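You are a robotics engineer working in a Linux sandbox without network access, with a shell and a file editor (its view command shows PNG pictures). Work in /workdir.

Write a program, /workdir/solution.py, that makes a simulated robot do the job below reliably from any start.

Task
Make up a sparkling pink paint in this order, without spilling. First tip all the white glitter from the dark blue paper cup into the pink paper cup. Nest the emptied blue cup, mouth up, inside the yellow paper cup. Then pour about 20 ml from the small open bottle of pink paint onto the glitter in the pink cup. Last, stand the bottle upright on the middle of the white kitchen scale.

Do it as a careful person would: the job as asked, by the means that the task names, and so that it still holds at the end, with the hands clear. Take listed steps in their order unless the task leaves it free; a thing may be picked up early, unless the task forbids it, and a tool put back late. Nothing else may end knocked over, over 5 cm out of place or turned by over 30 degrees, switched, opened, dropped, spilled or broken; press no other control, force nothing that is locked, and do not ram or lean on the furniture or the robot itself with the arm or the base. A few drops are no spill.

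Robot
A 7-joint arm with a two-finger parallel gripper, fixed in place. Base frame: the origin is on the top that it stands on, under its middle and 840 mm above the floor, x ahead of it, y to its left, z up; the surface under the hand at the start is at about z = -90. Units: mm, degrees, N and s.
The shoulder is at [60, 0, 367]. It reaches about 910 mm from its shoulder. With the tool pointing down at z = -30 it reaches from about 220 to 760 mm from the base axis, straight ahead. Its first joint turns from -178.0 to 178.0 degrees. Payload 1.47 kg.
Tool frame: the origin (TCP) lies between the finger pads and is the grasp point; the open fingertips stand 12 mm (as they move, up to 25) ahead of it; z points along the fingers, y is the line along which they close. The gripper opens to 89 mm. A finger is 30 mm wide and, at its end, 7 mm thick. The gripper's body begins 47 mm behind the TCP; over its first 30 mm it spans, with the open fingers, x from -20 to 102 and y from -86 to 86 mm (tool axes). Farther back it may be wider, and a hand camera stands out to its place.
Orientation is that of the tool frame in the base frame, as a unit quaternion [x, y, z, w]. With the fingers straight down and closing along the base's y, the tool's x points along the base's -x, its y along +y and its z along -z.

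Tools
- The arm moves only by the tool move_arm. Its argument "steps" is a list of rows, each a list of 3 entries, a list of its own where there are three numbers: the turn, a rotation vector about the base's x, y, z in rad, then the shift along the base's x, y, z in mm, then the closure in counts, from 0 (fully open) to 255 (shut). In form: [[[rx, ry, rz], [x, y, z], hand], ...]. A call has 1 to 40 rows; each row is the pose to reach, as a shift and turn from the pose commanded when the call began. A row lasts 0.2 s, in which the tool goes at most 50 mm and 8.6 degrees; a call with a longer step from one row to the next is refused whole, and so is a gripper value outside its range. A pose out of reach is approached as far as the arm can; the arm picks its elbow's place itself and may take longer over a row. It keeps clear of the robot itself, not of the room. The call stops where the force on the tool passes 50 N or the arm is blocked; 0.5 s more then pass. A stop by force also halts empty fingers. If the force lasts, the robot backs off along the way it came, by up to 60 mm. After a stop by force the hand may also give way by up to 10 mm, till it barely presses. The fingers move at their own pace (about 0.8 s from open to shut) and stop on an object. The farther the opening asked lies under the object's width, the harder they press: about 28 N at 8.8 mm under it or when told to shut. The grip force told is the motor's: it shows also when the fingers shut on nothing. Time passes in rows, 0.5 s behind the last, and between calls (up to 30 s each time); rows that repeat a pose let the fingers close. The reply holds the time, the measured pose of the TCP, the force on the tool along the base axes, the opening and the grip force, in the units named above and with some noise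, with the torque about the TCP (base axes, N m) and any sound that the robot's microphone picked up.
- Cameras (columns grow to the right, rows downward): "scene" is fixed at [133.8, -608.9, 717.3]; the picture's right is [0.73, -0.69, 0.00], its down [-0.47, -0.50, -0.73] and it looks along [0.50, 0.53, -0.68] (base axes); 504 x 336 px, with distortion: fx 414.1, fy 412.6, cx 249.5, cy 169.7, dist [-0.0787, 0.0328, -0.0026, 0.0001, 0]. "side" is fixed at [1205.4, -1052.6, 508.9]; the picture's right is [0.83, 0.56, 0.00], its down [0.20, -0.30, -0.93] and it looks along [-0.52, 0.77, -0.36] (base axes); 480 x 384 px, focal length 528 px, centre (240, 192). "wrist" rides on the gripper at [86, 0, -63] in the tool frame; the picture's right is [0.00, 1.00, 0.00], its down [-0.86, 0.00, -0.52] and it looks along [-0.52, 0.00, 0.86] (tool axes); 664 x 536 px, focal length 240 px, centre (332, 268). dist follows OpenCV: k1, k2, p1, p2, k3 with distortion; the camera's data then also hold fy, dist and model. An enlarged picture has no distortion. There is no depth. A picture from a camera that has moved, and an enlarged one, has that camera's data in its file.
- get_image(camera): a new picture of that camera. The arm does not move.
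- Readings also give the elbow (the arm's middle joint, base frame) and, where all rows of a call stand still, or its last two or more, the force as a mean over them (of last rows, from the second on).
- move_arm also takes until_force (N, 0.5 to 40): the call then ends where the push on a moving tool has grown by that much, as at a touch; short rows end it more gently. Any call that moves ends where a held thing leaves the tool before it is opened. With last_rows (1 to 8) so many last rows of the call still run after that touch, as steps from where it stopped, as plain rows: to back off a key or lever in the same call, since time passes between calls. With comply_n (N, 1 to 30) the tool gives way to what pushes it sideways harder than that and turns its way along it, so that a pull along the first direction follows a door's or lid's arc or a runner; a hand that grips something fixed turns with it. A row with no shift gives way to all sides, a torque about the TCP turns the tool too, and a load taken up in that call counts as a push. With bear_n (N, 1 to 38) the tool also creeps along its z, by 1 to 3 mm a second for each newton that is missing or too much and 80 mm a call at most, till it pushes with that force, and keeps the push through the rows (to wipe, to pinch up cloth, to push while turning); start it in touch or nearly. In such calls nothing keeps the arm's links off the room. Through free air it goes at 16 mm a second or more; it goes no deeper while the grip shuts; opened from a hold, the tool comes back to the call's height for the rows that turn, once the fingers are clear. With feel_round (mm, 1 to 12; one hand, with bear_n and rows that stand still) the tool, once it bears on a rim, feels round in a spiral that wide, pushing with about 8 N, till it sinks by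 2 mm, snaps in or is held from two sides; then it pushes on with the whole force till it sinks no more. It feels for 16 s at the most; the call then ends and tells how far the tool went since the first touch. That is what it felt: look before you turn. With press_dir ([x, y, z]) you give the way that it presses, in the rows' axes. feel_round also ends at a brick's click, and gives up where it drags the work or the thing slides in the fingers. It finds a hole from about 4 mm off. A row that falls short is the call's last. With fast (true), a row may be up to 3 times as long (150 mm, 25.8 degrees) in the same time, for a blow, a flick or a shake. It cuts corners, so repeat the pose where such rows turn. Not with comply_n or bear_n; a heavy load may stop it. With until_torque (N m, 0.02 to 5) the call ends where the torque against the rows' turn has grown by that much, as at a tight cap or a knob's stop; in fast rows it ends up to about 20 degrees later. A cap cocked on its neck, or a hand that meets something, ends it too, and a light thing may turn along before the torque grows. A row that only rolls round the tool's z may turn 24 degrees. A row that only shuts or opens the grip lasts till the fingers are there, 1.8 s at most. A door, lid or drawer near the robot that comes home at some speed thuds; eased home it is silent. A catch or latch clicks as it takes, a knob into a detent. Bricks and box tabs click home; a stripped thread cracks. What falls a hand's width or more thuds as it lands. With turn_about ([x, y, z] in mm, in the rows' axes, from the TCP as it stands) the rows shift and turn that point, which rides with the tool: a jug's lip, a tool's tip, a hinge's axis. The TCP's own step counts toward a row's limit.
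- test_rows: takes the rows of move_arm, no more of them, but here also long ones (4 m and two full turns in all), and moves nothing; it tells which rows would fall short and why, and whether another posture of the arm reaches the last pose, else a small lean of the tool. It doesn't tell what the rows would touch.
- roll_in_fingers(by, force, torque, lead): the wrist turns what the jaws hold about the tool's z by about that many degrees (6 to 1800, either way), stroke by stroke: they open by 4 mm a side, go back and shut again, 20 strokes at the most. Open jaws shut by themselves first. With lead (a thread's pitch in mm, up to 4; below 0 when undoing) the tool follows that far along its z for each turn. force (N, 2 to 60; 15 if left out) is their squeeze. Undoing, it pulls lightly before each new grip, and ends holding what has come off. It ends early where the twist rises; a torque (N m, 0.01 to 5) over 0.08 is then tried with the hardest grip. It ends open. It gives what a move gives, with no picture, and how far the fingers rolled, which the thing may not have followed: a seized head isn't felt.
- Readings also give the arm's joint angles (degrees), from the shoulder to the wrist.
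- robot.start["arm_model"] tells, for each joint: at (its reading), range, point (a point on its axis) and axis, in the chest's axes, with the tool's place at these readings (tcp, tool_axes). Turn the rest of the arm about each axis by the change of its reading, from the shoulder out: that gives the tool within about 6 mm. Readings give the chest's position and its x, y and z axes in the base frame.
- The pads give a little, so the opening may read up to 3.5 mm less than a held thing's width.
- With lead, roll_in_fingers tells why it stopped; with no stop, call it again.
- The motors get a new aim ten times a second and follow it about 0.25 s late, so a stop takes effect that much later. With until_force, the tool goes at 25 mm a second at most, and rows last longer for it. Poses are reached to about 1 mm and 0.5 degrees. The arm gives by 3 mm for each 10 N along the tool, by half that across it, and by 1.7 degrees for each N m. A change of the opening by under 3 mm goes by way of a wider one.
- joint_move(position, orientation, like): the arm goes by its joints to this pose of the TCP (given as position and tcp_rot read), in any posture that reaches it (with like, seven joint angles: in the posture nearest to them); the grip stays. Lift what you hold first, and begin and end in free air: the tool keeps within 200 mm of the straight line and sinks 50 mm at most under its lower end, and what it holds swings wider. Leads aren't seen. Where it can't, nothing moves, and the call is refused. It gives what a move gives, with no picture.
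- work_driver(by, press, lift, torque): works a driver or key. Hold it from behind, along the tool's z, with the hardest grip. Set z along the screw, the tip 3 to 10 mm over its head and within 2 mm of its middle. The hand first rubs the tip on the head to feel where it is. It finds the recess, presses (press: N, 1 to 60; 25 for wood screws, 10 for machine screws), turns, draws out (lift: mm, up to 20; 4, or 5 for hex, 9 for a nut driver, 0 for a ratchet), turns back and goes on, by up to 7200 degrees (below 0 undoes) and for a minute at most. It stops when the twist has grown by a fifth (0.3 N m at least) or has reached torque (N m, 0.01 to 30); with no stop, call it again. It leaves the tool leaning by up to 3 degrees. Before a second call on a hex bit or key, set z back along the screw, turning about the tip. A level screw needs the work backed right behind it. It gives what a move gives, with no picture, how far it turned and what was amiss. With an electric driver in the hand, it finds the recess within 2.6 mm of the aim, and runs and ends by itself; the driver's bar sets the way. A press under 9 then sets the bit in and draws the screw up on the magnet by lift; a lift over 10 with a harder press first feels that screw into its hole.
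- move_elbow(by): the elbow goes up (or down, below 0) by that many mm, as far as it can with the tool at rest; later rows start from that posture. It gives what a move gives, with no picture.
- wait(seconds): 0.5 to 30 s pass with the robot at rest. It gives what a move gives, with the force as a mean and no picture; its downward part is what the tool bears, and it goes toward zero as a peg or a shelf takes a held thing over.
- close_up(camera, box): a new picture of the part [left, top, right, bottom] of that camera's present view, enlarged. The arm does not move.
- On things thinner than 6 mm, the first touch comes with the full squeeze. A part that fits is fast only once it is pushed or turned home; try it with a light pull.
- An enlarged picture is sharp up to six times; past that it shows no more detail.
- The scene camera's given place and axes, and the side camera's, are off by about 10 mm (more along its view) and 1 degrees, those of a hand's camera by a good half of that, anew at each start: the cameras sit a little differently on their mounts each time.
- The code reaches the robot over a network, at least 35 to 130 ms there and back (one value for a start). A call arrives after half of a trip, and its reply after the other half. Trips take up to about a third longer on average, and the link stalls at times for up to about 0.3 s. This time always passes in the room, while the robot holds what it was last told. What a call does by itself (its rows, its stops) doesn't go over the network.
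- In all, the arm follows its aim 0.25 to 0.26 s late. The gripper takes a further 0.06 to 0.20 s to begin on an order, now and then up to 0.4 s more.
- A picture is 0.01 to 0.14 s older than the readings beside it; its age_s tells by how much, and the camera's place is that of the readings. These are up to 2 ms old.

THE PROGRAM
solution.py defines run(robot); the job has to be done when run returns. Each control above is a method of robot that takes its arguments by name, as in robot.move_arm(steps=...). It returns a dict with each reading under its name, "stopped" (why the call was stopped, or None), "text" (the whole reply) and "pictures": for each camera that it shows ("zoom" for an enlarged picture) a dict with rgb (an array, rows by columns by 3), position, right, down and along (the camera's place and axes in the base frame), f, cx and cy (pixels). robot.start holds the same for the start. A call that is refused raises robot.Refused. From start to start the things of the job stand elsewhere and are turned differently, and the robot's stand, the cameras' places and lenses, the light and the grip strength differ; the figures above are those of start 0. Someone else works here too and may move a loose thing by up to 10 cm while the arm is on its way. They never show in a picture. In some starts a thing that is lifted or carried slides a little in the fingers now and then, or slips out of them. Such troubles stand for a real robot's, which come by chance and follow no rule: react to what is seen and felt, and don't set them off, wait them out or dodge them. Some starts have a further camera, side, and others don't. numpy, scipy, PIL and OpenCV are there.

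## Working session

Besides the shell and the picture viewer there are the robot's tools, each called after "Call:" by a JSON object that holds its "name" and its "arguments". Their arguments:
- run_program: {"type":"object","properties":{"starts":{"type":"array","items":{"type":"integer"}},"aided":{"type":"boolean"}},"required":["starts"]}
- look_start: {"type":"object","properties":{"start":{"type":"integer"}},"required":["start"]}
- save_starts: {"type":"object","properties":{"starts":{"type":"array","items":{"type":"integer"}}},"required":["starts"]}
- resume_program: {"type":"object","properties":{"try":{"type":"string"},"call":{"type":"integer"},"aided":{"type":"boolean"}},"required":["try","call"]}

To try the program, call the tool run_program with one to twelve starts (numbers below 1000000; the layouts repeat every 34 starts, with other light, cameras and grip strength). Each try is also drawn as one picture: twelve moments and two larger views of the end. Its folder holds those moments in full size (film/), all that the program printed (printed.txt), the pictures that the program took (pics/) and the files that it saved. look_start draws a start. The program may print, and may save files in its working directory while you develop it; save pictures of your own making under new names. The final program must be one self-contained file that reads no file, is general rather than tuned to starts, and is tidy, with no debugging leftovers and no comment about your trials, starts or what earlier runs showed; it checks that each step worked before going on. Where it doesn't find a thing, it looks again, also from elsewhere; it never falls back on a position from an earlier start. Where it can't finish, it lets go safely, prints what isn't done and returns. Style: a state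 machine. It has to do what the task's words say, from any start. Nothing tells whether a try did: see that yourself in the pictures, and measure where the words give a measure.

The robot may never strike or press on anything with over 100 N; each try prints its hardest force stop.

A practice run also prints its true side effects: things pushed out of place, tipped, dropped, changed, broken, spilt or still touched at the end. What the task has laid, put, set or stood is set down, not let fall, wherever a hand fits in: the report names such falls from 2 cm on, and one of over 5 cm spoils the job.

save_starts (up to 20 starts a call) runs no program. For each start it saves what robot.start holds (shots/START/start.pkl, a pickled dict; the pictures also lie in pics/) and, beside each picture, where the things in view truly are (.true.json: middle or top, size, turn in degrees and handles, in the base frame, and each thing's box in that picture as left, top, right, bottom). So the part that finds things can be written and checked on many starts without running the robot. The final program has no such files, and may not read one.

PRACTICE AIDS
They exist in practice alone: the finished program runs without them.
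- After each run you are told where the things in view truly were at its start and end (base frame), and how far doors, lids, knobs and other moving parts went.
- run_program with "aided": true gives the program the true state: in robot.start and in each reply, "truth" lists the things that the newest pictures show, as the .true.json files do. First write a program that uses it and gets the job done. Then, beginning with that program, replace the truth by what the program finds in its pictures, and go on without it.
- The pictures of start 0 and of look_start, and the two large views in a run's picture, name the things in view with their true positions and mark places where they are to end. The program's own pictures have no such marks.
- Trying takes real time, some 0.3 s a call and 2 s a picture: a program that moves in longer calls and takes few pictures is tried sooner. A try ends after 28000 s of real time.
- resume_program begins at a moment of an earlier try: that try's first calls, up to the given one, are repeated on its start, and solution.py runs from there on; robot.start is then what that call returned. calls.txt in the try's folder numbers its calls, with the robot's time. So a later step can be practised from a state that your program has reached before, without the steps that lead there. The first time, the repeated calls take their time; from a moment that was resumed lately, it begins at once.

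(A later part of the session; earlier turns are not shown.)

```bash
cd /workdir; cat src/15_room.py src/20_arm.py
```

```text
# ----------------------------------------------------------------------------- what is known of the room

@dataclass
class Thing:
    """A thing on the table, as an upright cylinder."""
    foot: np.ndarray
    radius: float
    height: float

    @property
    def top(self):
        return self.foot + self.height * UP


class Room:
    """The table and the standing things, as the hand camera last saw them."""

    def __init__(self, robot):
        self.robot, self.mount = robot, np.zeros(6)
        self.table_z, self.table, self.things = TABLE_Z, None, {}

    def view(self):
        return View(self.robot.get_image(camera="wrist")["pictures"]["wrist"], self.mount)

    def enlarged(self, view, centre, half):
        """An enlarged view of what lies within `half` of a point."""
        size = np.array(view.rgb.shape[1::-1])
        span = np.minimum(size * half / view.pixel_size(centre) / size[1], size / 2)
        middle = np.clip(view.project(centre), span, size - span)
        box = [int(round(edge)) for edge in (*(middle - span), *(middle + span))]
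        return View(self.robot.close_up(camera="wrist", box=box)["pictures"]["zoom"], self.mount)

    def find(self, view, name, centre, half, foot_z):
        """A thing in a square round `centre`, or None. The scale's foot is under its pan's middle."""
        if name in CUPS:
            rim = find_cups(view, centre, half, foot_z + RIM_HEIGHT).get(name)
            return rim and Thing(at_height(rim.centre, foot_z), CUP_RADIUS, CUP_HEIGHT)
        if name == "bottle":
            place = find_bottle(view, centre, half, foot_z)
            return None if place is None else Thing(at_height(place, foot_z), BOTTLE_RADIUS, BOTTLE_HEIGHT)
        scale = find_scale(view, centre, half, foot_z + SCALE_HEIGHT)
        return None if scale is None else Thing(at_height(scale, foot_z) + PAN_OFFSET * level(scale[2] + 90.0),
                                                SCALE_SIZE[1] / 2 + PAN_OFFSET, SCALE_HEIGHT)

    def discover(self, view):
        """Searches the whole view for the things that are not known yet, and for the table."""
        for name in THINGS:
            thing = self.things.get(name) or self.find(view, name, view.place, SEARCH_RANGE, self.table_z)
            if thing:
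                self.things[name] = thing

    def update(self, view, names=THINGS):
        """Looks for known things near their last places; returns the names of those seen."""
        found = {name: self.find(view, name, thing.foot, MOVE_RANGE, thing.foot[2])
                 for name, thing in self.things.items() if name in names}
        found = {name: thing for name, thing in found.items() if thing}
        self.things.update(found)
        return set(found)

    def measure_table(self, views):
        feet = np.array([thing.foot for thing in self.things.values()])
        tables = [astuple(table) for table in (find_table(view, feet, self.table_z) for view in views) if table]
        self.table = Table(*np.median(tables, 0)) if tables else None

    def calibrate(self, views):
        """Corrects the camera's mount and the table's height from the cups' rims in several views."""
        centre = np.mean([thing.foot for thing in self.things.values()], 0)
        rims = [item for view in views
                for item in find_cups(view, centre, SEARCH_RANGE, self.table_z + RIM_HEIGHT).items()]
        self.mount, self.table_z = calibrate(rims, self.table_z)
        for thing in self.things.values():
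            thing.foot[2] = self.table_z
        for view in views:
            view.set_mount(self.mount)



# ----------------------------------------------------------------------------- the arm

class Trouble(Exception):
    """A step cannot go on as planned."""


class Arm:
    """The robot's arm and hand. `aim` is the pose last commanded, `pose` the one last measured."""

    def __init__(self, robot):
        self.robot, self.closure = robot, OPEN
        self.note(robot.start)
        self.aim = self.pose

    def note(self, reading):
        self.pose = pose(reading["position"], Rotation.from_quat(reading["tcp_rot"]).as_matrix())
        self.joints = np.radians(reading["joint angles"])
        self.width = reading["grip_width"]

    def run(self, poses, closures=None, **options):
        """Goes through the poses, a row each. Tells whether it ended at a touch that was asked for."""
        closures = [self.closure] * len(poses) if closures is None else closures
        for first in range(0, len(poses), MAX_ROWS):
            part = list(zip(poses, closures))[first:first + MAX_ROWS]
            rows = [[rotation_vector(to[:3, :3] @ self.aim[:3, :3].T).tolist(),
                     (to[:3, 3] - self.aim[:3, 3]).tolist(), int(closure)] for to, closure in part]
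            reply = self.robot.move_arm(steps=rows, **options)
            self.note(reply)
            self.aim, self.closure = part[-1]
            if reply["stopped"]:
                self.aim = self.pose
                if "as was asked" in reply["stopped"]:
                    return True
                raise Trouble(reply["stopped"])
        return False

    def move(self, route, step=45.0, turn=8.0, **options):
        return self.run(along_route(self.aim, route, step, turn), **options)

    def set_fingers(self, *closures):
        self.run([self.aim] * len(closures), closures)

    def wait(self, seconds):
        self.note(self.robot.wait(seconds=seconds))

    def straighten(self, to):
        """Goes to a pose by the joints, ending with the elbow up and the wrist untwisted."""
        like = [bearing(to[:3, 3]), 0.0, 0.0, 100.0, 0.0, 50.0, 0.0]
        reply = self.robot.joint_move(position=to[:3, 3].tolist(), like=like,
                                      orientation=Rotation.from_matrix(to[:3, :3]).as_quat().tolist())
        self.note(reply)
        self.aim = self.pose if reply["stopped"] else to
        if reply["stopped"]:
            raise Trouble(reply["stopped"])


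class Kinematics:
    """The arm's model, worked for many postures at once."""

    def __init__(self, start):
        model = start["arm_model"]
        chest = pose(start["chest position"], np.transpose(start["chest axes"]))
        self.rest, self.limits = np.radians(model["at"]), np.radians(model["range"])
        self.tool = chest @ pose(model["tcp"], np.transpose(model["tool_axes"]))
        self.lines = np.zeros((7, 4, 2))       # a point on each joint's axis, and its direction
        self.lines[:, :3, 0], self.lines[:, 3, 0] = placed(chest, model["point"]), 1.0
        self.lines[:, :3, 1] = unit(model["axis"]) @ chest[:3, :3].T
        self.twists = np.zeros((7, 4, 4))
        for twist, (point, axis) in zip(self.twists, np.swapaxes(self.lines[:, :3], 1, 2)):
            twist[:3, :3], twist[:3, 3] = np.cross(np.eye(3), axis), np.cross(point, axis)

    def forward(self, joints):
        """The tool's poses, and the points and axes of the joints."""
        angles = (joints - self.rest).T[..., None, None]
        twists = self.twists[:, None]
        turns = np.eye(4) + np.sin(angles) * twists + (1 - np.cos(angles)) * (twists @ twists)
        frames = np.stack(list(itertools.accumulate(turns, np.matmul)), 1)
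        lines = frames[:, :, :3] @ self.lines
        return frames[:, -1] @ self.tool, lines[..., 0], lines[..., 1]

    def follow(self, joints, path):
        """For each pose of a path: the joints that reach it by the least turning, their lines, the miss."""
        lever, steps = 300.0, []
        for target in path:
            for final in (False, False, False, True):
                tool, points, axes = self.forward(joints)
                miss = np.concatenate([target[:, :3, 3] - tool[:, :3, 3], lever * rotation_vector(
                    target[:, :3, :3] @ np.swapaxes(tool[:, :3, :3], 1, 2))], 1)
                if final:
                    steps.append((joints, points, axes, np.linalg.norm(miss, axis=1)))
                    break
                effect = np.concatenate([np.cross(axes, tool[:, None, :3, 3] - points), lever * axes], 2)
                push = np.linalg.solve(np.swapaxes(effect, 1, 2) @ effect + 25.0 * np.eye(6), miss[..., None])
                joints = joints + np.clip((effect @ push)[..., 0], -0.3, 0.3)
        return map(np.array, zip(*steps))


# ----------------------------------------------------------------------------- choosing motions

def hand_spheres(width):
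    """Spheres (x, y, z, radius) in the tool frame that cover the hand at an opening."""
    tip, pad = np.interp(width, [30.0, 51.0, 89.0], [25.0, 22.5, 12.0]), width / 2
    side = [(11, pad + 3.5, tip - 4, 5.5), (-11, pad + 3.5, tip - 4, 5.5), (11, pad + 3.5, tip - 28, 5.5),
            (-11, pad + 3.5, tip - 28, 5.5), (0, pad + 8, tip - 24, 11), (0, pad + 13, tip - 45, 16),
            (0, 43 + 0.27 * width, -65, 20), (0, 20, -100, 42)]
    middle = [(92, 0, -73, 26), (60, 0, -110, 25), (0, 0, -150, 48), (0, 0, -200, 46), (0, 0, -250, 46)]
    return np.array(side + [(x, -y, z, r) for x, y, z, r in side] + middle)


def distance_outside(*gaps):
    """The distance from the corner between faces, given the gaps to each face."""
    gaps = np.stack(np.broadcast_arrays(*gaps))
    return np.linalg.norm(np.maximum(gaps, 0), axis=0) + np.minimum(gaps.max(0), 0)


class Planner:
    """Rates routes by how well the arm can follow them and how clear it stays of the room."""

    def __init__(self, arm, room):
        self.arm, self.room, self.kinematics = arm, room, Kinematics(arm.robot.start)

    def clearance(self, points, spared):
        """The distance from points to the nearest obstacle."""
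        room, heights = self.room, points[..., 2]
        distance = heights - room.table_z
        if room.table:
            ahead, left = points @ level(room.table.heading), points @ level(room.table.heading + 90.0)
            distance = np.minimum(distance, room.table.left + WALL_GAP - left)
            distance = np.minimum(distance, distance_outside(ahead - room.table.near + STAND_GAP, heights - STAND_TOP))
        obstacles = [thing for name, thing in room.things.items() if name not in spared]
        for thing in obstacles + [Thing(at_height(SHOULDER, 0.0), *size) for size in ROBOT_BASE]:
            radial = np.linalg.norm(points[..., :2] - thing.foot[:2], axis=-1)
            distance = np.minimum(distance, distance_outside(radial - thing.radius, heights - thing.top[2]))
        return distance

    def simulate(self, routes, width, load, spared):
        """For each route: the spheres' least clearances and radii, and the joints and misses on the way."""
        routes = np.swapaxes(np.array(routes), 0, 1)
        path = np.array(along_route(np.broadcast_to(self.arm.aim, routes[0].shape), routes, 50.0, 13.0))
        joints, links, axes, miss = self.kinematics.follow(np.tile(self.arm.joints, (path.shape[1], 1)), path)
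        spheres = np.array([*hand_spheres(width), *[(*point, 0.0) for point in load]])
        elbow, wrist, forearm, across = links[:, :, 3], links[:, :, 5], axes[:, :, 4], axes[:, :, 5]
        arm = [wrist + 25 * across, wrist - 55 * across, wrist - 55 * across - 90 * forearm, wrist - 200 * forearm, elbow]
        points = np.concatenate([placed(path, spheres[:, :3]), np.stack(arm, 2)], 2)
        radii = np.r_[spheres[:, 3], 46.0, 46.0, 50.0, 55.0, 100.0]
        return (self.clearance(points, spared) - radii).min(0), radii, np.degrees(joints), miss

    def costs(self, options, width, load=(), spared=()):
        """The cost of each option (dislike, route, ...); infinite where it is out of reach or hits."""
        clearance, radii, joints, miss = self.simulate([option[1] for option in options], width, load, spared)
        tightness = np.maximum(1 - clearance / np.where(radii > 12.0, 30.0, 14.0), 0).max(1)
        low, high = np.degrees(self.kinematics.limits.T)
        slack = np.minimum(joints - low, high - joints).min((0, 2))
        speed = np.abs(np.diff(joints, axis=0, prepend=joints[:1])).max((0, 2))
        cost = 10.0 * tightness ** 2 + 5.0 * np.maximum(1 - slack / 15.0, 0) ** 2 + np.maximum(speed / 20.0 - 1, 0)
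        possible = (clearance.min(1) > 2.0) & (slack > 2.0) & (miss.max(0) < 2.0)
        return np.where(possible, cost + [option[0] for option in options], np.inf)
```

```bash
cd /workdir; cat src/30_routes.py src/40_job.py
```

```text
# ----------------------------------------------------------------------------- routes

@dataclass(frozen=True)
class Vessel:
    """How a vessel is shaped, gripped and poured from."""
    name: str
    outline: tuple         # (height, radius) from the foot to the mouth
    mouth: tuple           # half axes of the held mouth: along the fingers, across them
    grasp_height: float
    opening: tuple         # the closure with which the hand comes at it, and the width then
    closures: tuple        # the fingers' steps as they close on it
    dry_tilt: float        # nothing runs out up to this tilt
    last_tilt: float
    lip_offset: float      # how far past the receiving cup's middle the lip is held
    lip_heights: tuple     # tilts, and the lip's heights over the receiving cup's rim

    @property
    def height(self):
        return self.outline[-1][0]


CUP = Vessel("blue", ((0.0, 22.5), (35.0, 27.0), (CUP_HEIGHT, CUP_RADIUS)), (35.0, 27.0), 64.0,
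             (OPEN, 89.0), (119,), 75.0, 130.0, -8.0, ((0, 45, 70, 90, 110, 130), (100, 72, 42, 26, 20, 28)))
BOTTLE = Vessel("bottle", ((0.0, 17.0), (35.0, 17.0), (65.0, 17.0), (BOTTLE_HEIGHT, NECK_RADIUS)), (10.0, 10.0), 48.0,
                (80, 61.0), (200,), 55.0, 100.0, 3.0, ((0, 45, 70, 90, 105), (125, 82, 50, 34, 28)))


@dataclass
class Hold:
    """A vessel in the hand: `grip` is the tool's pose in the vessel's frame."""
    vessel: Vessel
    grip: np.ndarray

    @classmethod
    def planned(cls, vessel, pitch, short=0.0):
        return cls(vessel, pose([-short, 0.0, vessel.grasp_height], tool_axes(0.0, pitch)))

    @property
    def width(self):
        return 2 * np.interp(self.vessel.grasp_height - 25.0, *zip(*self.vessel.outline))

    @property
    def load(self):
        """Points on the vessel, in the tool frame."""
        rings = [radius * level(np.arange(0.0, 360.0, 45.0)) + height * UP for height, radius in self.vessel.outline]
        return placed(np.linalg.inv(self.grip), np.concatenate(rings))

    def upright(self, foot, heading):
        """The tool's pose that stands the vessel on a point."""
        return standing(foot, heading) @ self.grip

    def tipped(self, target, heading, side, swing, lift, tilts):
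        """The tool's poses that tilt the vessel toward its `side`, the lip staying over the target.

        The fingers end at `heading` and begin `swing` off it; for that the vessel also turns about
        the vertical, but only while it is tilted too little to pour.
        """
        vessel, spout, tilts = self.vessel, level(side), np.asarray(tilts, float)
        hinge = np.radians(np.cross(UP, spout))
        last_yaw = heading - azimuth_of(rotation(vessel.last_tilt * hinge) @ self.grip[:3, 2])
        yaw = np.interp(tilts, [0.0, vessel.dry_tilt], [heading + swing, last_yaw])
        axes = yawed(yaw) @ rotation(tilts[:, None] * hinge)
        stretch = np.r_[vessel.mouth, 0.0]
        lip = stretch * unit(stretch * spout) + vessel.height * UP
        height = np.interp(tilts, *vessel.lip_heights) + lift
        lips = target + vessel.lip_offset * level(side + yaw) + height[:, None] * UP
        return pose(lips - axes @ lip, axes) @ self.grip


def headings(place):
    """(dislike, heading) for the headings from which the hand may work at a place."""
    return [((turn / 75.0) ** 2, bearing(place) + turn) for turn in np.arange(-75.0, 76.0, 15.0)]


def overhead(tool, z):
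    """The pose straight above `tool` at the height z, or `tool` if that is higher."""
    return shifted(tool, max(z - tool[2, 3], 0.0) * UP)


def look_options(target, distance, turn, pitch, hold):
    """Poses from which the camera sees a point clear of the hand and of what it holds."""
    options = []
    for (_, heading), (side, aside) in itertools.product(headings(target), SIGHT_LINES):
        for tilt in (0.0,) if hold else (-15.0, 0.0, 15.0):
            axes = hold.upright(target, heading)[:3, :3] if hold else tool_axes(heading, pitch + tilt)
            tool = pose(target - axes @ (CAMERA + distance * unit(side)), axes)
            dislike = ((heading - bearing(target) - turn) / 40.0) ** 2 + (tilt / 15.0) ** 2 + aside
            options.append((dislike, [overhead(tool, target[2] + (100.0 if hold else 55.0))]))
    return options


def grasp_options(vessel, foot, pitch):
    """Ways to come at a standing vessel; at the end of its reach the hand stays a little short."""
    options = []
    for (dislike, heading), short in itertools.product(headings(foot), (0.0, 5.0, 10.0, 14.0, 18.0)):
        hold = Hold.planned(vessel, pitch, short)
        tool = hold.upright(foot, heading)
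        route = [tool @ pose([0.0, 0.0, -APPROACH]), tool, shifted(tool, LIFT * UP)]
        options.append((dislike + (short / 6.0) ** 2, route, hold, heading))
    return options


def pour_options(hold, target):
    options = []
    for (dislike, heading), side, swing, lift in itertools.product(
            headings(target), (-50.0, -35.0, -20.0, 20.0, 35.0, 50.0), (0.0, 40.0), (0.0, 14.0)):
        way = (heading, side, swing * np.sign(side), lift)
        route = hold.tipped(target, *way, np.linspace(0.0, hold.vessel.last_tilt, 14))
        options.append((dislike + (lift / 10.0) ** 2, list(route), way))
    return options


def put_options(hold, foot):
    return [(dislike, [hold.upright(foot + rise * UP, heading) for rise in (LIFT * 0.7, 0.0)])
            for dislike, heading in headings(foot)]



# ----------------------------------------------------------------------------- the job

class State(Enum):
    SURVEY = auto()
    TAKE_CUP = auto()
    TIP_GLITTER = auto()
    NEST_CUP = auto()
    TAKE_BOTTLE = auto()
    POUR_PAINT = auto()
    STAND_BOTTLE = auto()
    DONE = auto()


class Job:
    def __init__(self, robot):
        self.robot, self.arm, self.room = robot, Arm(robot), Room(robot)
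        self.planner = Planner(self.arm, self.room)
        self.hold = None

    def run(self):
        steps = {State.SURVEY: self.survey, State.TAKE_CUP: self.take_cup, State.TIP_GLITTER: self.tip_glitter,
                 State.NEST_CUP: self.nest_cup, State.TAKE_BOTTLE: self.take_bottle,
                 State.POUR_PAINT: self.pour_paint, State.STAND_BOTTLE: self.stand_bottle}
        state = State.SURVEY
        while state is not State.DONE:
            state = steps[state]()

    # ---- moving and looking

    def choose(self, options, purpose, spared=()):
        load = self.hold.load if self.hold and not spared else ()
        costs = self.planner.costs(options, self.arm.width, load, spared)
        if not np.isfinite(costs.min()):
            raise Trouble(f"there is no clear way to {purpose}")
        return options[costs.argmin()][1:]

    def look(self, name, distance=LOOK_DISTANCE, turn=0.0, pitch=55.0):
        thing = self.room.things[name]
        options = look_options(thing.top, distance + 1.5 * (thing.radius - CUP_RADIUS), turn, pitch, self.hold)
        route, = self.choose(options, f"a view of the {name}")
        self.arm.move(route)
        return self.room.view()

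    def locate(self, name):
        """Finds a thing from close by. If it is not seen, looks again from farther off and from the sides."""
        viewpoints = iter(((300.0, 0.0), (250.0, 40.0), (250.0, -40.0), (380.0, 20.0), (380.0, -20.0)))
        viewpoint = None
        for _ in range(9):
            before = self.room.things[name].foot
            seen = name in self.room.update(self.look(name, *viewpoint or ()))
            if seen and not viewpoint and np.linalg.norm(self.room.things[name].foot - before) < 40.0:
                return self.room.things[name]
            viewpoint = None if seen else next(viewpoints, None)
        raise Trouble(f"the {name} is not to be found")

    def stays(self, name, slack):
        """Whether a thing is seen now, and no farther than `slack` from its last place."""
        before = self.room.things[name].foot
        seen = self.room.update(self.room.view(), [name])
        return bool(seen) and np.linalg.norm(self.room.things[name].foot - before) < slack

    def rise(self):
        self.arm.move([overhead(self.arm.aim, self.room.table_z + 180.0)], step=25.0)

    def reset_posture(self):
        """Untwists the arm, high over the middle of the things."""
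        heading = bearing(np.mean([thing.foot for thing in self.room.things.values()], 0))
        tool = pose(at_height(SHOULDER + 560.0 * level(heading), 170.0), tool_axes(heading, 45.0))
        self.arm.move([pose(tool[:3, 3], self.arm.aim[:3, :3])])
        self.arm.straighten(tool)

    # ---- taking and putting

    def best_pitch(self, vessel, goal, support):
        """The fingers' pitch that suits the grasp, the pour and the putting down alike."""
        things, costs = self.room.things, {}
        for pitch in PITCHES:
            hold = Hold.planned(vessel, pitch)
            stations = ((grasp_options(vessel, things[vessel.name].foot, pitch), vessel.opening[1], (), [vessel.name]),
                        (pour_options(hold, things["pink"].top), hold.width, hold.load, [vessel.name]),
                        (put_options(hold, goal), hold.width, (), [vessel.name, support]))
            costs[pitch] = ((pitch - 42.0) / 15.0) ** 2 + sum(
                min(self.planner.costs(options, *rest).min(), limit)
                for (options, *rest), limit in zip(stations, (np.inf, 60.0, 60.0)))
        return min(costs, key=costs.get)

    def take(self, vessel, goal, support):
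        name, arm = vessel.name, self.arm
        self.reset_posture()
        arm.set_fingers(vessel.opening[0])
        for _ in range(4):
            thing = self.locate(name)
            options = grasp_options(vessel, thing.foot, self.best_pitch(vessel, goal, support))
            (near, *_), hold, heading = self.choose(options, f"the {name}", [name])
            arm.move([near], step=30.0)
            if not self.stays(name, 10.0):
                continue
            arm.move([hold.upright(self.room.things[name].foot, heading)], step=15.0)
            if self.stays(name, 6.0):
                break
            arm.move([near], step=20.0)
        else:
            raise Trouble(f"the {name} does not stay between the fingers")
        foot = self.room.things[name].foot
        aside = (foot - arm.pose[:3, 3]) @ arm.pose[:3, 1]
        arm.move([shifted(arm.aim, aside * arm.pose[:3, 1])])
        arm.set_fingers(*vessel.closures)
        arm.wait(2.0)
        self.hold = Hold(vessel, np.linalg.inv(standing(foot, heading)) @ arm.pose)
        del self.room.things[name]
        arm.move([shifted(arm.aim, 15.0 * UP)], step=5.0)
        arm.move([shifted(arm.aim, (LIFT - 15.0) * UP)], step=20.0)
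        self.room.view()

    def put(self, foot, support, force):
        (above, down), = self.choose(put_options(self.hold, foot), f"the {support}", [support])
        self.arm.move([above], step=35.0)
        self.room.view()
        return down

    def let_go(self):
        self.arm.set_fingers(self.hold.vessel.opening[0])
        self.hold = None
        self.arm.move([self.arm.aim @ pose([0.0, 0.0, -APPROACH])], step=20.0)
        self.rise()

    # ---- the states

    def survey(self):
        arm, room = self.arm, self.room
        views = [View(self.robot.start["pictures"]["wrist"])]
        room.discover(views[0])
        scene = self.robot.start["pictures"]["scene"]
        hints = [arm.pose[:3, 3], View(scene).cast(np.array([scene["cx"], scene["cy"]]), TABLE_Z)]
        for count, (swing, turn, pitch, reach, z) in enumerate(OVERVIEWS):
            feet = [thing.foot for thing in room.things.values()]
            heading = bearing(np.mean(feet if len(feet) > 1 else feet + hints, 0)) + swing
            tool = pose(at_height(SHOULDER + reach * level(heading), z), tool_axes(heading + turn, pitch))
            if count == 0:
                arm.move([pose(tool[:3, 3], yawed(heading - bearing(arm.aim[:3, 3])) @ arm.aim[:3, :3])])
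            arm.straighten(tool)
            views.append(room.view())
            room.discover(views[-1])
            if count >= 2 and len(room.things) == len(THINGS):
                break
        else:
            raise Trouble("not found: " + ", ".join(name for name in THINGS if name not in room.things))
        room.measure_table(views)
        for name, turn, pitch in (("yellow", -20.0, 45.0), ("pink", 25.0, 80.0), ("pink", -25.0, 45.0)):
            views.append(self.look(name, 170.0, turn, pitch))
        room.calibrate(views)
        for view in views:
            room.update(view)
        room.measure_table(views[:-3])
        return State.TAKE_CUP

    def take_cup(self):
        self.take(CUP, self.room.things["yellow"].foot + NEST_RELEASE * UP, "yellow")
        return State.TIP_GLITTER

    def tip_glitter(self):
        target = self.locate("pink").top
        route, way = self.choose(pour_options(self.hold, target), "pour")
        self.arm.move(route[:1], step=35.0)
        self.arm.move(list(self.hold.tipped(target, *way, np.arange(0.0, 61.0, 5.0))))
        self.stays("pink", 5.0)
        self.arm.move(list(self.hold.tipped(target, *way, [*np.arange(65.0, 95.0, 5.0), *np.arange(95.0, 130.1, 2.5)])))
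        self.arm.wait(2.0)
        self.room.view()
        self.arm.move(list(self.hold.tipped(target, *way, np.arange(125.0, -1.0, -5.0))))
        self.room.view()
        return State.NEST_CUP

    def nest_cup(self):
        yellow = self.locate("yellow")
        down = self.put(yellow.foot + NEST_RELEASE * UP, "yellow", 2.5)
        self.arm.move([shifted(down, 45.0 * UP)], step=20.0)
        self.arm.move([down], step=5.0, until_force=2.5)
        self.let_go()
        self.room.things["blue"] = Thing(yellow.foot + NESTED_RISE * UP, CUP_RADIUS, CUP_HEIGHT)
        del self.room.things["yellow"]
        self.locate("blue")
        return State.TAKE_BOTTLE

    def take_bottle(self):
        view = self.look("pink", 150.0)
        self.room.enlarged(view, self.room.things["pink"].top - 20 * UP, 50.0)
        self.take(BOTTLE, self.room.things["scale"].top, "scale")
        return State.POUR_PAINT

    def pour_paint(self):
        target = self.locate("pink").top
        route, way = self.choose(pour_options(self.hold, target), "pour")
        self.arm.move(route[:1], step=35.0)
        self.arm.move(list(self.hold.tipped(target, *way, np.arange(0.0, 56.0, 5.0))))
        self.stays("pink", 5.0)
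        self.arm.run(list(self.hold.tipped(target, *way, [62, 69, 76, 83, 90, 97, 97, 97, 90, 83, 76, 69, 62, 55])))
        self.arm.wait(3.0)
        self.room.enlarged(self.room.view(), target - 20 * UP, 50.0)
        self.arm.move(list(self.hold.tipped(target, *way, np.arange(50.0, -1.0, -5.0))))
        view = self.look("pink", 170.0)
        self.room.enlarged(view, target - 20 * UP, 50.0)
        return State.STAND_BOTTLE

    def stand_bottle(self):
        scale = self.locate("scale")
        down = self.put(scale.top, "scale", 3.0)
        self.arm.move([shifted(down, 15.0 * UP)], step=20.0)
        self.arm.move([shifted(down, -10.0 * UP)], step=2.0, until_force=3.0)
        self.let_go()
        self.room.things["bottle"] = Thing(scale.top, BOTTLE_RADIUS, BOTTLE_HEIGHT)
        self.room.enlarged(self.look("scale"), scale.top, 130.0)
        self.room.enlarged(self.look("pink", 150.0), self.room.things["pink"].top - 20 * UP, 50.0)
        self.locate("bottle")
        return State.DONE


def run(robot):
    Job(robot).run()
```

```bash
cd /workdir; cat tools/t_hand2.py; echo ------; cat lib/spy.py; echo ------; cat tools/dev_solution.py; cat tools/build.sh; echo -----; cat tools/t_level2.py
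```

```text
import sys,pickle,time,os; sys.path.insert(0,'/workdir/lib')
import numpy as np, sol as S, cv2
from scipy.spatial.transform import Rotation as R
from scipy.optimize import least_squares
np.set_printoptions(precision=1,suppress=True,linewidth=200)
ev=lambda k,d: eval(os.environ.get(k,d))
RINGS={'blue':(71,.14,ev('RC',"((70.5,29.9,'red',-0.15),(4.7,22.7,'red',0.15))")),'bottle':(88,0,ev('RB',"((88,9.3,'red',-0.08),(88,10.5,'chroma',12),(65,17,'chroma',12))"))}
PRIOR=np.array(ev('PRIOR','[5,2,2.5,8,.04]')); W=ev('W','1')
def slid(frame,top,v):
    v=np.asarray(v,float)
    return frame@S.pose(v[...,:3]+top*S.UP,S.rotation(np.radians(v[...,3,None])*[0,1,0]))@S.pose(-top*S.UP)
def fit(view,frame,name):
    top,oval,rings=RINGS[name]; out=S.level(np.arange(0,360,7.5))
    G=np.stack(np.meshgrid(np.arange(-12,12.1,1),[0.],np.arange(-12,12.1,3),np.arange(-21,21.1,1.5)),-1).reshape(-1,4); frames=slid(frame,top,G); s=0
    for h,r,ch,c in rings:
        a,b=(view.sample(getattr(view,ch),S.placed(frames,(r+d)*out[::2]*[1,1-oval,0]+h*S.UP)) for d in(-1.,1.))
        s=s+np.tanh(np.nan_to_num(a-b)/c/2).mean(-1)
    s=s-0.01*np.sum((G/PRIOR[:4])**2,1); res=[]
    for v in(np.r_[G[s.argmax()],0],np.zeros(5)):
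      for reach in ev('REACH','(2.0,1.2,0.8)'):
        fr=slid(frame,top,v[:4]); found=[]
        for h,r,ch,c in rings:
            pts=S.placed(fr,r*out*[1,1-oval-v[4]*(oval>0),0]+h*S.UP); nor=out@fr[:3,:3].T; px=view.pixel_size(pts.mean(0))
            off,st=S.trace_edge(view,np.sign(c)*getattr(view,ch),pts,nor,reach*px/.3,2.0*px)
            found.append((pts+off[:,None]*nor)[st>abs(c)])
        def misfit(v):
            inv=np.linalg.inv(slid(frame,top,v[:4])); eye=S.placed(inv,[view.place])[0]; res=[]
            for (h,r,*_),pts in zip(rings,found):
                ray=S.placed(inv,pts)-eye; q=(eye+ray*((h-eye[2])/ray[:,2:]))[:,:2]
                res.append((np.linalg.norm(q/[1,1-oval-v[4]*(oval>0)],axis=1)-r)/(eye[2]-h)*240)
            return res
        v=least_squares(lambda v:np.r_[np.concatenate(misfit(v)),v/PRIOR*W],v,loss='cauchy',f_scale=.7,x_scale=PRIOR).x
      sh=np.array([np.exp(-(m/1.2)**2).sum()/48 for m in misfit(v)])
      res.append((sh.sum()-ev('PEN','.03')*np.sum((v/PRIOR)**2),v,sh,slid(frame,top,v[:4])))
    return max(res,key=lambda r:r[0])[1:]
if __name__=='__main__':
  which=sys.argv[1]; E=[]; verbose=os.environ.get('V')
  for run in sys.argv[2:]:
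    P=pickle.load(open(f'runs/{run}/pics.pkl','rb')); o=[]
    for p in P:
        if not p['grip'] or p['cam']!='wrist' or not p['truth'] or p['grip'][0]!=which: continue
        name,grip=p['grip']; view=S.View(p['pic'],p['mount']); view.red=np.log(view.rgb[...,0]+10); view.chroma=view.rgb@[1,-2,1.]
        L=p['last']; ves=S.pose(L['position'],R.from_quat(L['tcp_rot']).as_matrix())@np.linalg.inv(grip)
        t0=time.time(); v,s,fr=fit(view,ves,name)
        mid=S.placed(fr,[[0,0,35.5 if name=='blue' else 44]])[0]
        T=[t for t in p['truth'] if t['name']==('paper cup' if name=='blue' else 'paint bottle')]
        t=min(T,key=lambda t:np.linalg.norm(t['centre']-mid))
        o.append(f"{p['n']}:{v[0]:.1f},{v[2]:.0f},{v[3]:.1f}({t['tilt']:.0f})s"+''.join(str(min(9,int(x*10))) for x in s))
        E.append([*(t['centre']-mid)@ves[:3,:3],t['tilt']-S.angle_between(fr[:3,2],S.UP),t['tilt'],*s])
    if verbose: print(run[4:],*o)
  E=np.array(E)
  for m in(E[:,4]<20,E[:,4]>=20): print('mean',E[m,:4].mean(0),'sd',E[m,:4].std(0),'max',np.abs(E[m,:4]).max(0),'min share',E[m,5:].min(0)*100,E[m,5:].sum(1).min())
------
"""Dev wrapper: logs calls, truth and pictures of a run of lib/sol.py."""
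import sys, pickle, traceback, time, inspect, numpy as np
from PIL import Image
import sol as S
np.set_printoptions(precision=1,suppress=True,linewidth=220)
def ctx():
    f=sys._getframe(); out=[]
    while f:
        if f.f_code.co_filename.endswith('sol.py') and f.f_code.co_name not in('run','move','view','<dictcomp>','<genexpr>'): out.append(f.f_code.co_name)
        f=f.f_back
    return '/'.join(out[::-1])
class Spy:
    def __init__(s,robot):
        s.r=robot; s.start=robot.start; s.Refused=robot.Refused; s.f=open('log.txt','w'); s.n=0; s.pics=[]; s.last=robot.start; s.truth=robot.start.get('truth'); s.job=None; s.seen={}
    def log(s,*a): print(*a,file=s.f,flush=True)
    def __getattr__(s,name):
        fn=getattr(s.r,name)
        def call(**kw):
            s.n+=1; r=fn(**kw); c=ctx()
            if r.get('truth'): s.truth=r['truth']
            if 'position' in r:
                s.last=r
                extra={k:v for k,v in r.items() if k not in('stopped','t','position','tcp_rot','wrist_force','moment','grip_width','grasp_force','joint angles','elbow','chest position','chest axes','truth','text','pictures','mean force') and not k.startswith('joints allow')}
                s.log(f"{s.n:3d} {c:28s} {name[:4]}{len(kw.get('steps',[])) or ''} t={r['t']} p={r['position']} F={r['wrist_force']} w={r['grip_width']} g={r['grasp_force']} q={np.round(r['joint angles']).astype(int).tolist()}",r['stopped'] or '',extra or '')
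                s.changes()
            for cam,p in (r.get('pictures') or {}).items():
                j=s.job; s.pics.append(dict(n=s.n,ctx=c,cam=cam,pic=p,last={k:v for k,v in s.last.items() if k not in('pictures','text')},truth=s.truth,mount=j.room.mount.copy(),tz=j.room.table_z,grip=j.hold and (j.hold.vessel.name,j.hold.grip.copy()),things={k:(t.foot.copy()) for k,t in j.room.things.items()}))
                Image.fromarray(p['rgb']).save(f"p{s.n:03d}.jpg",quality=90); s.log(f"{s.n:3d} {c:28s} PIC {cam}")
            return r
        return call
    def changes(s):
        T=s.truth or []; out=[]
        for kind in('paper cup','paint bottle','kitchen scale'):
            now=[(*t['centre'],t.get('tilt',0)) for t in T if t['name']==kind]
            if now!=s.seen.get(kind): out+=[f"{kind.split()[1]}{[int(x) for x in v]}" for v in now if v not in s.seen.get(kind,[])]
            s.seen[kind]=now
        if out: s.log('        truth:',*out)
def wrap(spy,cls,name,show):
    fn=getattr(cls,name)
    def w(self,*a,**k):
        r=fn(self,*a,**k)
        try: m=show(self,a,r)
        except Exception as e: m=f'show failed {e!r}'
        if m is not None: spy.log(f'      [{name}]',m)
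        return r
    setattr(cls,name,w)
def run(robot,Job=None,keep=True):
    spy=Spy(robot); t0=time.time()
    import builtins
    def pr(*a): spy.log('PRINT',*a); builtins.print(*a)
    S.print=pr
    wrap(spy,S.Room,'update',lambda self,a,r:' '.join(f'{n}{self.things[n].foot}' for n in sorted(r)))
    wrap(spy,S.Room,'discover',lambda self,a,r:' '.join(f'{n}{t.foot[:2]}' for n,t in self.things.items()))
    wrap(spy,S.Room,'measure_table',lambda self,a,r:self.table and np.array(S.astuple(self.table)))
    wrap(spy,S.Room,'calibrate',lambda self,a,r:f'{self.mount[:3]} {np.degrees(self.mount[3:])} tz {self.table_z:.1f}')
    wrap(spy,S.Planner,'costs',lambda self,a,r:None if 'best_pitch' in ctx() else f'best {r.min():.1f} of {np.isfinite(r).sum()}/{len(r)} '+' '.join(str(np.round(x,0)) if not isinstance(x,S.Hold) else f'short {-x.grip[0,3]:.0f}' for x in a[0][r.argmin()][2:]))
    wrap(spy,S.Job,'best_pitch',lambda self,a,r:r)
    for cls,name in getattr(S,'WATCH',[])+[(S.Job,n) for n in('check_hold','paint_in_cup','pour_for','recover') if hasattr(S.Job,n)]:
        wrap(spy,cls,name,lambda self,a,r:f'{a} -> {r}')
    spy.job=job=(Job or S.Job)(spy); spy.changes()
    try: job.run()
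    except Exception as e:
        spy.log(traceback.format_exc()); print('EXC',repr(e)[:200])
    spy.log('END real %.0f s'%(time.time()-t0))
    if keep: pickle.dump(spy.pics,open('pics.pkl','wb'))
------
import sys; sys.path.insert(0,'/workdir/lib')
import spy
def run(robot): spy.run(robot)
cd /workdir; cat src/[0-9]*.py > lib/sol.py
-----
import sys,pickle; sys.path.insert(0,'/workdir/lib')
import numpy as np, sol as S, cv2
from scipy.optimize import least_squares
np.set_printoptions(precision=2,suppress=True,linewidth=200)
def fit(v,c,tz,h,r,channel,span):
    away=S.azimuth_of(S.at_height(c,0)-v.place); out=S.level(away+np.arange(-span,span+1,3.0))
    for reach in (2.5,1.2,1.0):
        pts=S.at_height(c,tz+h)+r*out
        off,st=S.trace_edge(v,channel,pts,out,reach,0.5)
        ok=st>0.4*np.percentile(st,80); px=v.project(pts+off[:,None]*out)[ok]
        f=least_squares(lambda x:np.linalg.norm(v.cast(px,tz+x[0])[:,:2]-c,axis=1)-x[1],[h,r],loss='cauchy',f_scale=0.1); h,r=f.x
    return f.x,ok.sum(),np.median(np.abs(f.fun))
for run in sys.argv[1:]:
    P=pickle.load(open(f'runs/{run}/pics.pkl','rb'))
    for p in P:
        if p['cam']!='zoom': continue
        v=S.View(p['pic'],p['mount']); tz=p['tz']
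        rim=S.fit_rim(v,p['things']['pink'],tz+S.RIM_HEIGHT)
        if rim is None: continue
        if 'take_bottle' in p['ctx']: print(run,p['n'],'floor',fit(v,rim.centre,tz,4,22.5,v.whiteness,110),round(tz,2))
        else: print(run,p['n'],'paint',fit(v,rim.centre,tz,17,24,np.log(v.rgb[...,0]+10),100),fit(v,rim.centre,tz,17,24,v.pinkness,100))
```

```bash
cd /workdir; ls runs; ls runs/020_start1; cat runs/020_start1/log.txt | cut -c1-220 | head -130; nproc; free -g
```

```text
003_start0
004_start6
005_start6
006_start6
007_start6
008_start0
008_start1
008_start10
008_start11
008_start13
008_start2
008_start3
008_start4
008_start5
008_start7
008_start8
008_start9
009_start0
009_start6
010_start0
011_start0
011_start5
011_start6
011_start9
012_start6
012_start9
013_start40
013_start6
014_start40
014_start6
015_start6
015_start74
016_start6
017_start40
017_start6
018_start108
018_start6
018_start74
019_start40
019_start6
019_start74
020_start1
020_start2
020_start3
020_start4
020_start7
020_start9
021_start1
021_start6
022_start1
022_start143
022_start177
022_start35
022_start41
022_start69
022_start7
022_start75
023_start1
023_start143
023_start177
023_start35
023_start41
023_start69
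calls.txt
film
film.png
log.txt
p003.jpg
p005.jpg
p007.jpg
p009.jpg
p011.jpg
p013.jpg
p018.jpg
p020.jpg
p022.jpg
p028.jpg
p030.jpg
p033.jpg
p036.jpg
p039.jpg
p041.jpg
p043.jpg
p050.jpg
p052.jpg
p053.jpg
p058.jpg
p060.jpg
p062.jpg
p068.jpg
p070.jpg
p073.jpg
p076.jpg
p077.jpg
p080.jpg
p081.jpg
p083.jpg
p085.jpg
p092.jpg
p093.jpg
p095.jpg
p096.jpg
p098.jpg
pics
pics.pkl
printed.txt
solution.py
        truth: cup[222, -492, -54, 0] cup[441, -531, -54, 0] cup[581, -358, -54, 0] bottle[61, -417, -46, 0]
      [discover] blue[ 224.4 -497.1] pink[ 443.9 -535.8] bottle[  62.6 -422.8] scale[ 301.3 -281. ]
  1 survey                       move5 t=2.7 p=[258.8, -435.7, 301.8] F=[-0.7, -0.5, 0.9] w=88.7 g=0.0 q=[-78, 3, 13, 117, -1, 60, 97]  
        truth: scale[289, -288, -81, 0]
  2 survey/straighten            join t=5.3 p=[259.5, -436.6, 299.5] F=[0.5, 0.3, 0.8] w=88.7 g=0.0 q=[-66, -8, 0, 138, 0, 30, 0]  
  3 survey                       PIC wrist
      [discover] blue[ 224.4 -497.1] pink[ 443.9 -535.8] bottle[  62.6 -422.8] scale[ 301.3 -281. ] yellow[ 585.7 -353.2]
  4 survey/straighten            join t=8.1 p=[222.9, -441.5, 200.7] F=[-0.2, -0.6, 0.8] w=88.7 g=0.0 q=[-146, 17, 61, 149, -49, -9, 10]  
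  5 survey                       PIC wrist
      [discover] blue[ 224.4 -497.1] pink[ 443.9 -535.8] bottle[  62.6 -422.8] scale[ 301.3 -281. ] yellow[ 585.7 -353.2]
  6 survey/straighten            join t=11.6 p=[344.5, -374.6, 200.0] F=[0.8, 0.2, 0.1] w=88.7 g=0.1 q=[-11, 5, -41, 142, -23, 18, 53]  
  7 survey                       PIC wrist
      [discover] blue[ 224.4 -497.1] pink[ 443.9 -535.8] bottle[  62.6 -422.8] scale[ 301.3 -281. ] yellow[ 585.7 -353.2]
      [measure_table] [ -43.8  306.   304.  -414. ]
      [costs] best 0.3 of 56/99 
  8 survey/look                  move7 t=15.1 p=[501.8, -295.7, 36.7] F=[0.4, 0.2, 0.1] w=88.7 g=0.0 q=[-3, 60, -34, 133, -15, -54, 38]  
  9 survey/look                  PIC wrist
      [costs] best 0.4 of 71/99 
 10 survey/look                  move6 t=17.2 p=[407.6, -486.1, 75.5] F=[-0.8, -0.6, -0.5] w=88.7 g=0.1 q=[-82, 46, 28, 104, -40, 29, 27]  
 11 survey/look                  PIC wrist
      [costs] best 0.3 of 79/99 
 12 survey/look                  move8 t=19.7 p=[460.3, -434.6, 36.0] F=[-0.8, 1.0, -0.2] w=88.7 g=0.1 q=[-21, 50, -20, 106, -77, 26, 139]  
        truth: cup[404, -565, -54, 0]
 13 survey/look                  PIC wrist
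      [calibrate] [ 0.1 -2.3  0.2] [-0.1  0.4 -0.2] tz -90.4
      [update] blue[ 223.6 -493.1  -90.4] bottle[  61.8 -420.   -90.4] pink[ 442.9 -530.5  -90.4] scale[ 299.8 -276.6  -90.4] yellow[ 581.  -356.6  -90.4]
      [update] blue[ 223.5 -491.9  -90.4] bottle[  59.9 -417.6  -90.4] pink[ 442.4 -529.1  -90.4] scale[ 300.8 -275.7  -90.4] yellow[ 581.2 -355.4  -90.4]
      [update] blue[ 223.4 -493.6  -90.4] bottle[  60.  -419.8  -90.4] pink[ 443.4 -530.9  -90.4] scale[ 300.4 -278.3  -90.4] yellow[ 581.3 -356.7  -90.4]
      [update] blue[ 223.9 -492.8  -90.4] bottle[  58.  -419.3  -90.4] pink[ 442.8 -529.8  -90.4] scale[ 301.6 -276.7  -90.4] yellow[ 581.3 -356.1  -90.4]
      [update] pink[ 442.3 -531.   -90.4] yellow[ 581.2 -356.2  -90.4]
      [update] blue[ 221.  -491.6  -90.4] pink[ 441.2 -529.8  -90.4] scale[ 302.4 -277.3  -90.4] yellow[ 581.1 -356.5  -90.4]
      [update] blue[ 221.8 -494.   -90.4] pink[ 405.3 -566.   -90.4]
      [measure_table] [ -44.  306.  302. -416.]
 14 take_cup/take/reset_posture  move5 t=27.8 p=[347.2, -481.9, 169.8] F=[-0.8, 0.1, -0.7] w=88.7 g=0.1 q=[-25, 26, -30, 124, -84, 20, 127]  
 15 take_cup/take/reset_posture/straighten join t=31.8 p=[347.9, -480.0, 169.6] F=[0.0, -0.1, 0.6] w=88.7 g=0.1 q=[-58, 26, -1, 140, -1, -31, 1]  
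 16 take_cup/take/set_fingers    move1 t=32.6 p=[348.0, -480.1, 169.6] F=[0.2, -0.5, -0.1] w=88.7 g=0.1 q=[-58, 26, -1, 140, -1, -31, 1]  
      [costs] best 0.0 of 76/99 
 17 take_cup/take/locate/look    move5 t=34.2 p=[190.5, -393.0, 67.4] F=[-0.4, 0.4, 0.1] w=88.7 g=0.1 q=[-66, 35, -6, 158, -3, -49, 5]  
 18 take_cup/take/locate/look    PIC wrist
      [update] blue[ 222.7 -490.3  -90.4] bottle[  58.5 -416.8  -90.4] pink[ 403.6 -561.8  -90.4] scale[ 299.3 -274.7  -90.4]
      [best_pitch] 42.0
      [costs] best 0.4 of 26/55 short 0 -117.0
 19 take_cup/take                move6 t=39.1 p=[246.4, -444.4, 20.1] F=[-0.3, -0.4, 0.4] w=88.7 g=0.1 q=[-34, 60, -5, 117, 83, -43, -3]  
 20 take_cup/take/stays          PIC wrist
      [update] blue[ 223.1 -492.8  -90.4]
 21 take_cup/take                move5 t=40.9 p=[224.4, -492.6, -26.2] F=[0.7, 0.0, 0.0] w=88.7 g=0.1 q=[-37, 70, -9, 106, 78, -39, -2]  
 22 take_cup/take/stays          PIC wrist
      [update] blue[ 222.7 -492.6  -90.4]
 23 take_cup/take                move1 t=41.8 p=[222.1, -491.9, -26.4] F=[-0.4, -0.3, -0.2] w=88.7 g=0.0 q=[-38, 70, -9, 107, 77, -39, -2]  
 24 take_cup/take/set_fingers    move1 t=43.9 p=[222.4, -491.9, -24.9] F=[0.8, 1.9, 3.7] w=45.7 g=17.8 q=[-37, 70, -9, 107, 77, -40, -1]  {'heard': 'crack'}
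        truth: cup[222, -493, -54, 0]
 25 take_cup/take/wait           wait t=46.5 p=[221.5, -492.2, -26.0] F=[0.0, 0.7, -0.2] w=48.1 g=0.8 q=[-38, 70, -9, 107, 78, -39, -2]  
        truth: cup[221, -494, -54, 0]
 26 take_cup/take                move3 t=47.7 p=[221.5, -491.9, -11.0] F=[0.1, 0.1, 0.2] w=48.2 g=2.6 q=[-37, 68, -9, 109, 78, -39, -3]  
        truth: cup[221, -494, -39, 0]
 27 take_cup/take                move6 t=49.5 p=[222.0, -490.0, 93.3] F=[-0.3, -0.7, 0.3] w=48.2 g=2.5 q=[-37, 50, -9, 118, 87, -39, -18]  
        truth: cup[221, -492, 65, 1]
 28 take_cup/take                PIC wrist
      [costs] best 0.0 of 23/33 
 29 tip_glitter/locate/look      move8 t=52.0 p=[339.8, -458.9, 78.9] F=[0.2, -0.4, -0.1] w=48.2 g=2.8 q=[-56, 46, -3, 138, 0, -51, 2]  
        truth: cup[341, -461, 51, 0]
 30 tip_glitter/locate/look      PIC wrist
      [update] pink[ 404.8 -565.1  -90.4] yellow[ 579.3 -357.4  -90.4]
      [costs] best 0.7 of 30/264 [-89.  20.  40.   0.]
 31 tip_glitter                  move3 t=54.0 p=[368.7, -542.7, 73.8] F=[0.8, 0.4, 0.2] w=48.2 g=2.4 q=[-68, 52, 0, 118, -23, -39, 5]  
        truth: cup[370, -544, 46, 0]
 32 tip_glitter                  move25 t=59.6 p=[384.6, -588.0, 60.3] F=[0.0, -0.7, -0.4] w=48.2 g=2.6 q=[-92, 62, 40, 88, -73, 35, -59]  
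        truth: cup[372, -608, 44, 60]
 33 tip_glitter/stays            PIC wrist
      [update] pink[ 401.4 -564.8  -90.4]
 34 tip_glitter                  move24 t=65.1 p=[403.5, -555.4, 38.6] F=[-0.1, 0.3, 0.0] w=48.2 g=2.9 q=[-63, 67, 19, 102, -146, 83, -7]  
        truth: cup[399, -578, 55, 130]
 35 tip_glitter/wait             wait t=67.7 p=[403.5, -555.0, 39.0] F=[-0.2, 0.0, -0.2] w=48.2 g=2.3 q=[-63, 66, 19, 102, -146, 83, -6]  
        truth: cup[399, -577, 55, 130]
 36 tip_glitter                  PIC wrist
 37 tip_glitter                  move40 t=76.4 p=[367.0, -543.7, 74.1] F=[-1.3, 0.6, 0.7] w=48.2 g=3.0 q=[-72, 51, 2, 117, -30, -35, 5]  
        truth: cup[368, -545, 46, 2]
 38 tip_glitter                  move1 t=77.2 p=[368.4, -541.3, 73.2] F=[0.8, 0.0, -0.2] w=48.2 g=2.1 q=[-68, 52, 0, 118, -23, -39, 5]  
        truth: cup[370, -543, 45, 1]
 39 tip_glitter                  PIC wrist
      [costs] best 0.0 of 18/33 
 40 nest_cup/locate/look         move7 t=79.7 p=[479.3, -286.6, 81.5] F=[-0.3, -0.3, 1.3] w=48.2 g=2.4 q=[-37, 44, 3, 143, 2, -56, -3]  
        truth: cup[481, -288, 53, 1]
 41 nest_cup/locate/look         PIC wrist
      [update] pink[ 404.9 -567.   -90.4] yellow[ 581.4 -357.1  -90.4]
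      [costs] best 0.0 of 5/11 
 42 nest_cup/put                 move4 t=81.5 p=[582.5, -357.5, 91.3] F=[-0.8, 0.1, 0.5] w=48.2 g=2.7 q=[-36, 49, 2, 120, 3, -37, -4]  
        truth: cup[585, -359, 63, 1]
 43 nest_cup/put                 PIC wrist
 44 nest_cup                     move2 t=82.6 p=[579.9, -357.6, 51.9] F=[0.2, -0.2, -0.4] w=48.2 g=2.6 q=[-36, 56, 2, 116, 2, -40, -3]  
        truth: cup[582, -359, 24, 1]
 45 nest_cup                     move9 t=85.2 p=[581.4, -357.7, 8.0] F=[-0.3, 0.0, 1.0] w=48.2 g=2.5 q=[-36, 64, 2, 110, 2, -42, -3]  
        truth: cup[583, -359, -20, 1] cup[583, -359, -54, 0]
 46 nest_cup/let_go/set_fingers  move1 t=86.5 p=[581.4, -357.7, 8.0] F=[-0.1, 0.1, -0.2] w=89.0 g=0.0 q=[-36, 64, 2, 110, 2, -42, -3]  
        truth: cup[583, -359, -27, 1] cup[582, -359, -54, 0]
 47 nest_cup/let_go              move4 t=87.9 p=[537.5, -327.7, 55.1] F=[-0.5, -0.1, -0.4] w=89.0 g=0.0 q=[-36, 52, 2, 127, 2, -48, -3]  
 48 nest_cup/let_go/rise         move2 t=89.1 p=[538.5, -328.3, 89.7] F=[0.3, -0.7, 1.2] w=89.0 g=0.0 q=[-36, 46, 2, 131, 2, -44, -2]  
      [costs] best 0.0 of 57/99 
 49 nest_cup/locate/look         move2 t=90.3 p=[494.7, -298.0, 89.5] F=[0.9, 0.3, -0.1] w=89.0 g=0.0 q=[-36, 34, 2, 139, 2, -29, -2]  
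 50 nest_cup/locate/look         PIC wrist
      [update] blue[ 581.6 -356.8  -66.9] pink[ 405.4 -566.3  -90.4]
      [costs] best 0.0 of 78/99 
 51 take_bottle/look             move6 t=92.6 p=[361.0, -490.8, 33.3] F=[0.3, -0.4, 1.3] w=89.0 g=0.1 q=[-57, 48, -2, 125, -3, -28, 4]  
 52 take_bottle/look             PIC wrist
 53 take_bottle/enlarged         PIC zoom
 54 take_bottle/take/reset_posture move4 t=94.4 p=[376.6, -461.5, 170.9] F=[0.9, 1.0, 0.2] w=89.0 g=0.0 q=[-48, 22, -6, 136, 2, -13, 3]  
 55 take_bottle/take/reset_posture/straighten join t=95.5 p=[376.5, -462.2, 170.0] F=[0.3, 0.2, -0.5] w=89.0 g=0.0 q=[-55, 26, -1, 140, 0, -32, 0]  
 56 take_bottle/take/set_fingers move1 t=96.7 p=[376.4, -462.3, 170.0] F=[0.4, -0.7, -0.4] w=60.8 g=0.1 q=[-55, 26, -1, 140, 0, -32, 0]  
      [costs] best 0.7 of 56/99 
 57 take_bottle/take/locate/look move8 t=99.0 p=[138.1, -335.3, 51.5] F=[-0.3, -0.2, -0.1] w=60.8 g=0.1 q=[-61, 42, -4, 166, 15, -60, 16]  
 58 take_bottle/take/locate/look PIC wrist
      [update] bottle[  61.  -418.6  -90.4] scale[ 300.  -275.5  -90.4]
      [best_pitch] 42.0
      [costs] best 1.3 of 10/55 short 0 -165.0
 59 take_bottle/take             move10 t=104.6 p=[111.3, -404.4, 4.1] F=[-0.1, 0.1, 0.4] w=60.8 g=0.0 q=[-56, 69, 4, 95, 120, -58, -16]  
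 60 take_bottle/take/stays       PIC wrist
      [update] bottle[  60.1 -418.6  -90.4]
 61 take_bottle/take             move5 t=106.5 p=[60.0, -417.8, -42.0] F=[0.3, -0.3, 0.3] w=60.8 g=0.1 q=[-59, 76, 0, 93, 115, -52, -14]  
 62 take_bottle/take/stays       PIC wrist
      [update] bottle[  60.8 -417.9  -90.4]
 63 take_bottle/take             move1 t=107.5 p=[60.2, -417.7, -41.6] F=[-0.2, 0.5, 0.3] w=60.8 g=0.1 q=[-58, 76, 0, 93, 115, -52, -14]  
 64 take_bottle/take/set_fingers move1 t=108.9 p=[60.2, -417.8, -41.8] F=[-0.3, -0.2, 0.6] w=33.3 g=23.8 q=[-59, 76, 0, 93, 115, -52, -14]  
        truth: bottle[61, -418, -46, 0]
 65 take_bottle/take/wait        wait t=111.5 p=[60.2, -417.8, -41.8] F=[-0.3, -0.7, 1.5] w=33.3 g=23.8 q=[-59, 76, 0, 93, 115, -52, -14]  
 66 take_bottle/take             move3 t=112.6 p=[60.7, -419.5, -27.0] F=[0.7, -1.0, -1.2] w=33.3 g=23.8 q=[-59, 73, 0, 95, 116, -52, -15]  
        truth: bottle[62, -419, -31, 0]
 67 take_bottle/take             move6 t=114.4 p=[61.0, -418.4, 77.3] F=[-0.2, -1.4, -0.2] w=33.3 g=23.5 q=[-60, 55, 1, 107, 118, -56, -21]  
        truth: bottle[62, -418, 73, 0]
 68 take_bottle/take             PIC wrist
      [costs] best 0.0 of 22/33 
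2
               total        used        free      shared  buff/cache   available
Mem:               3           0           3           0           0           3
Swap:              0           0           0
```

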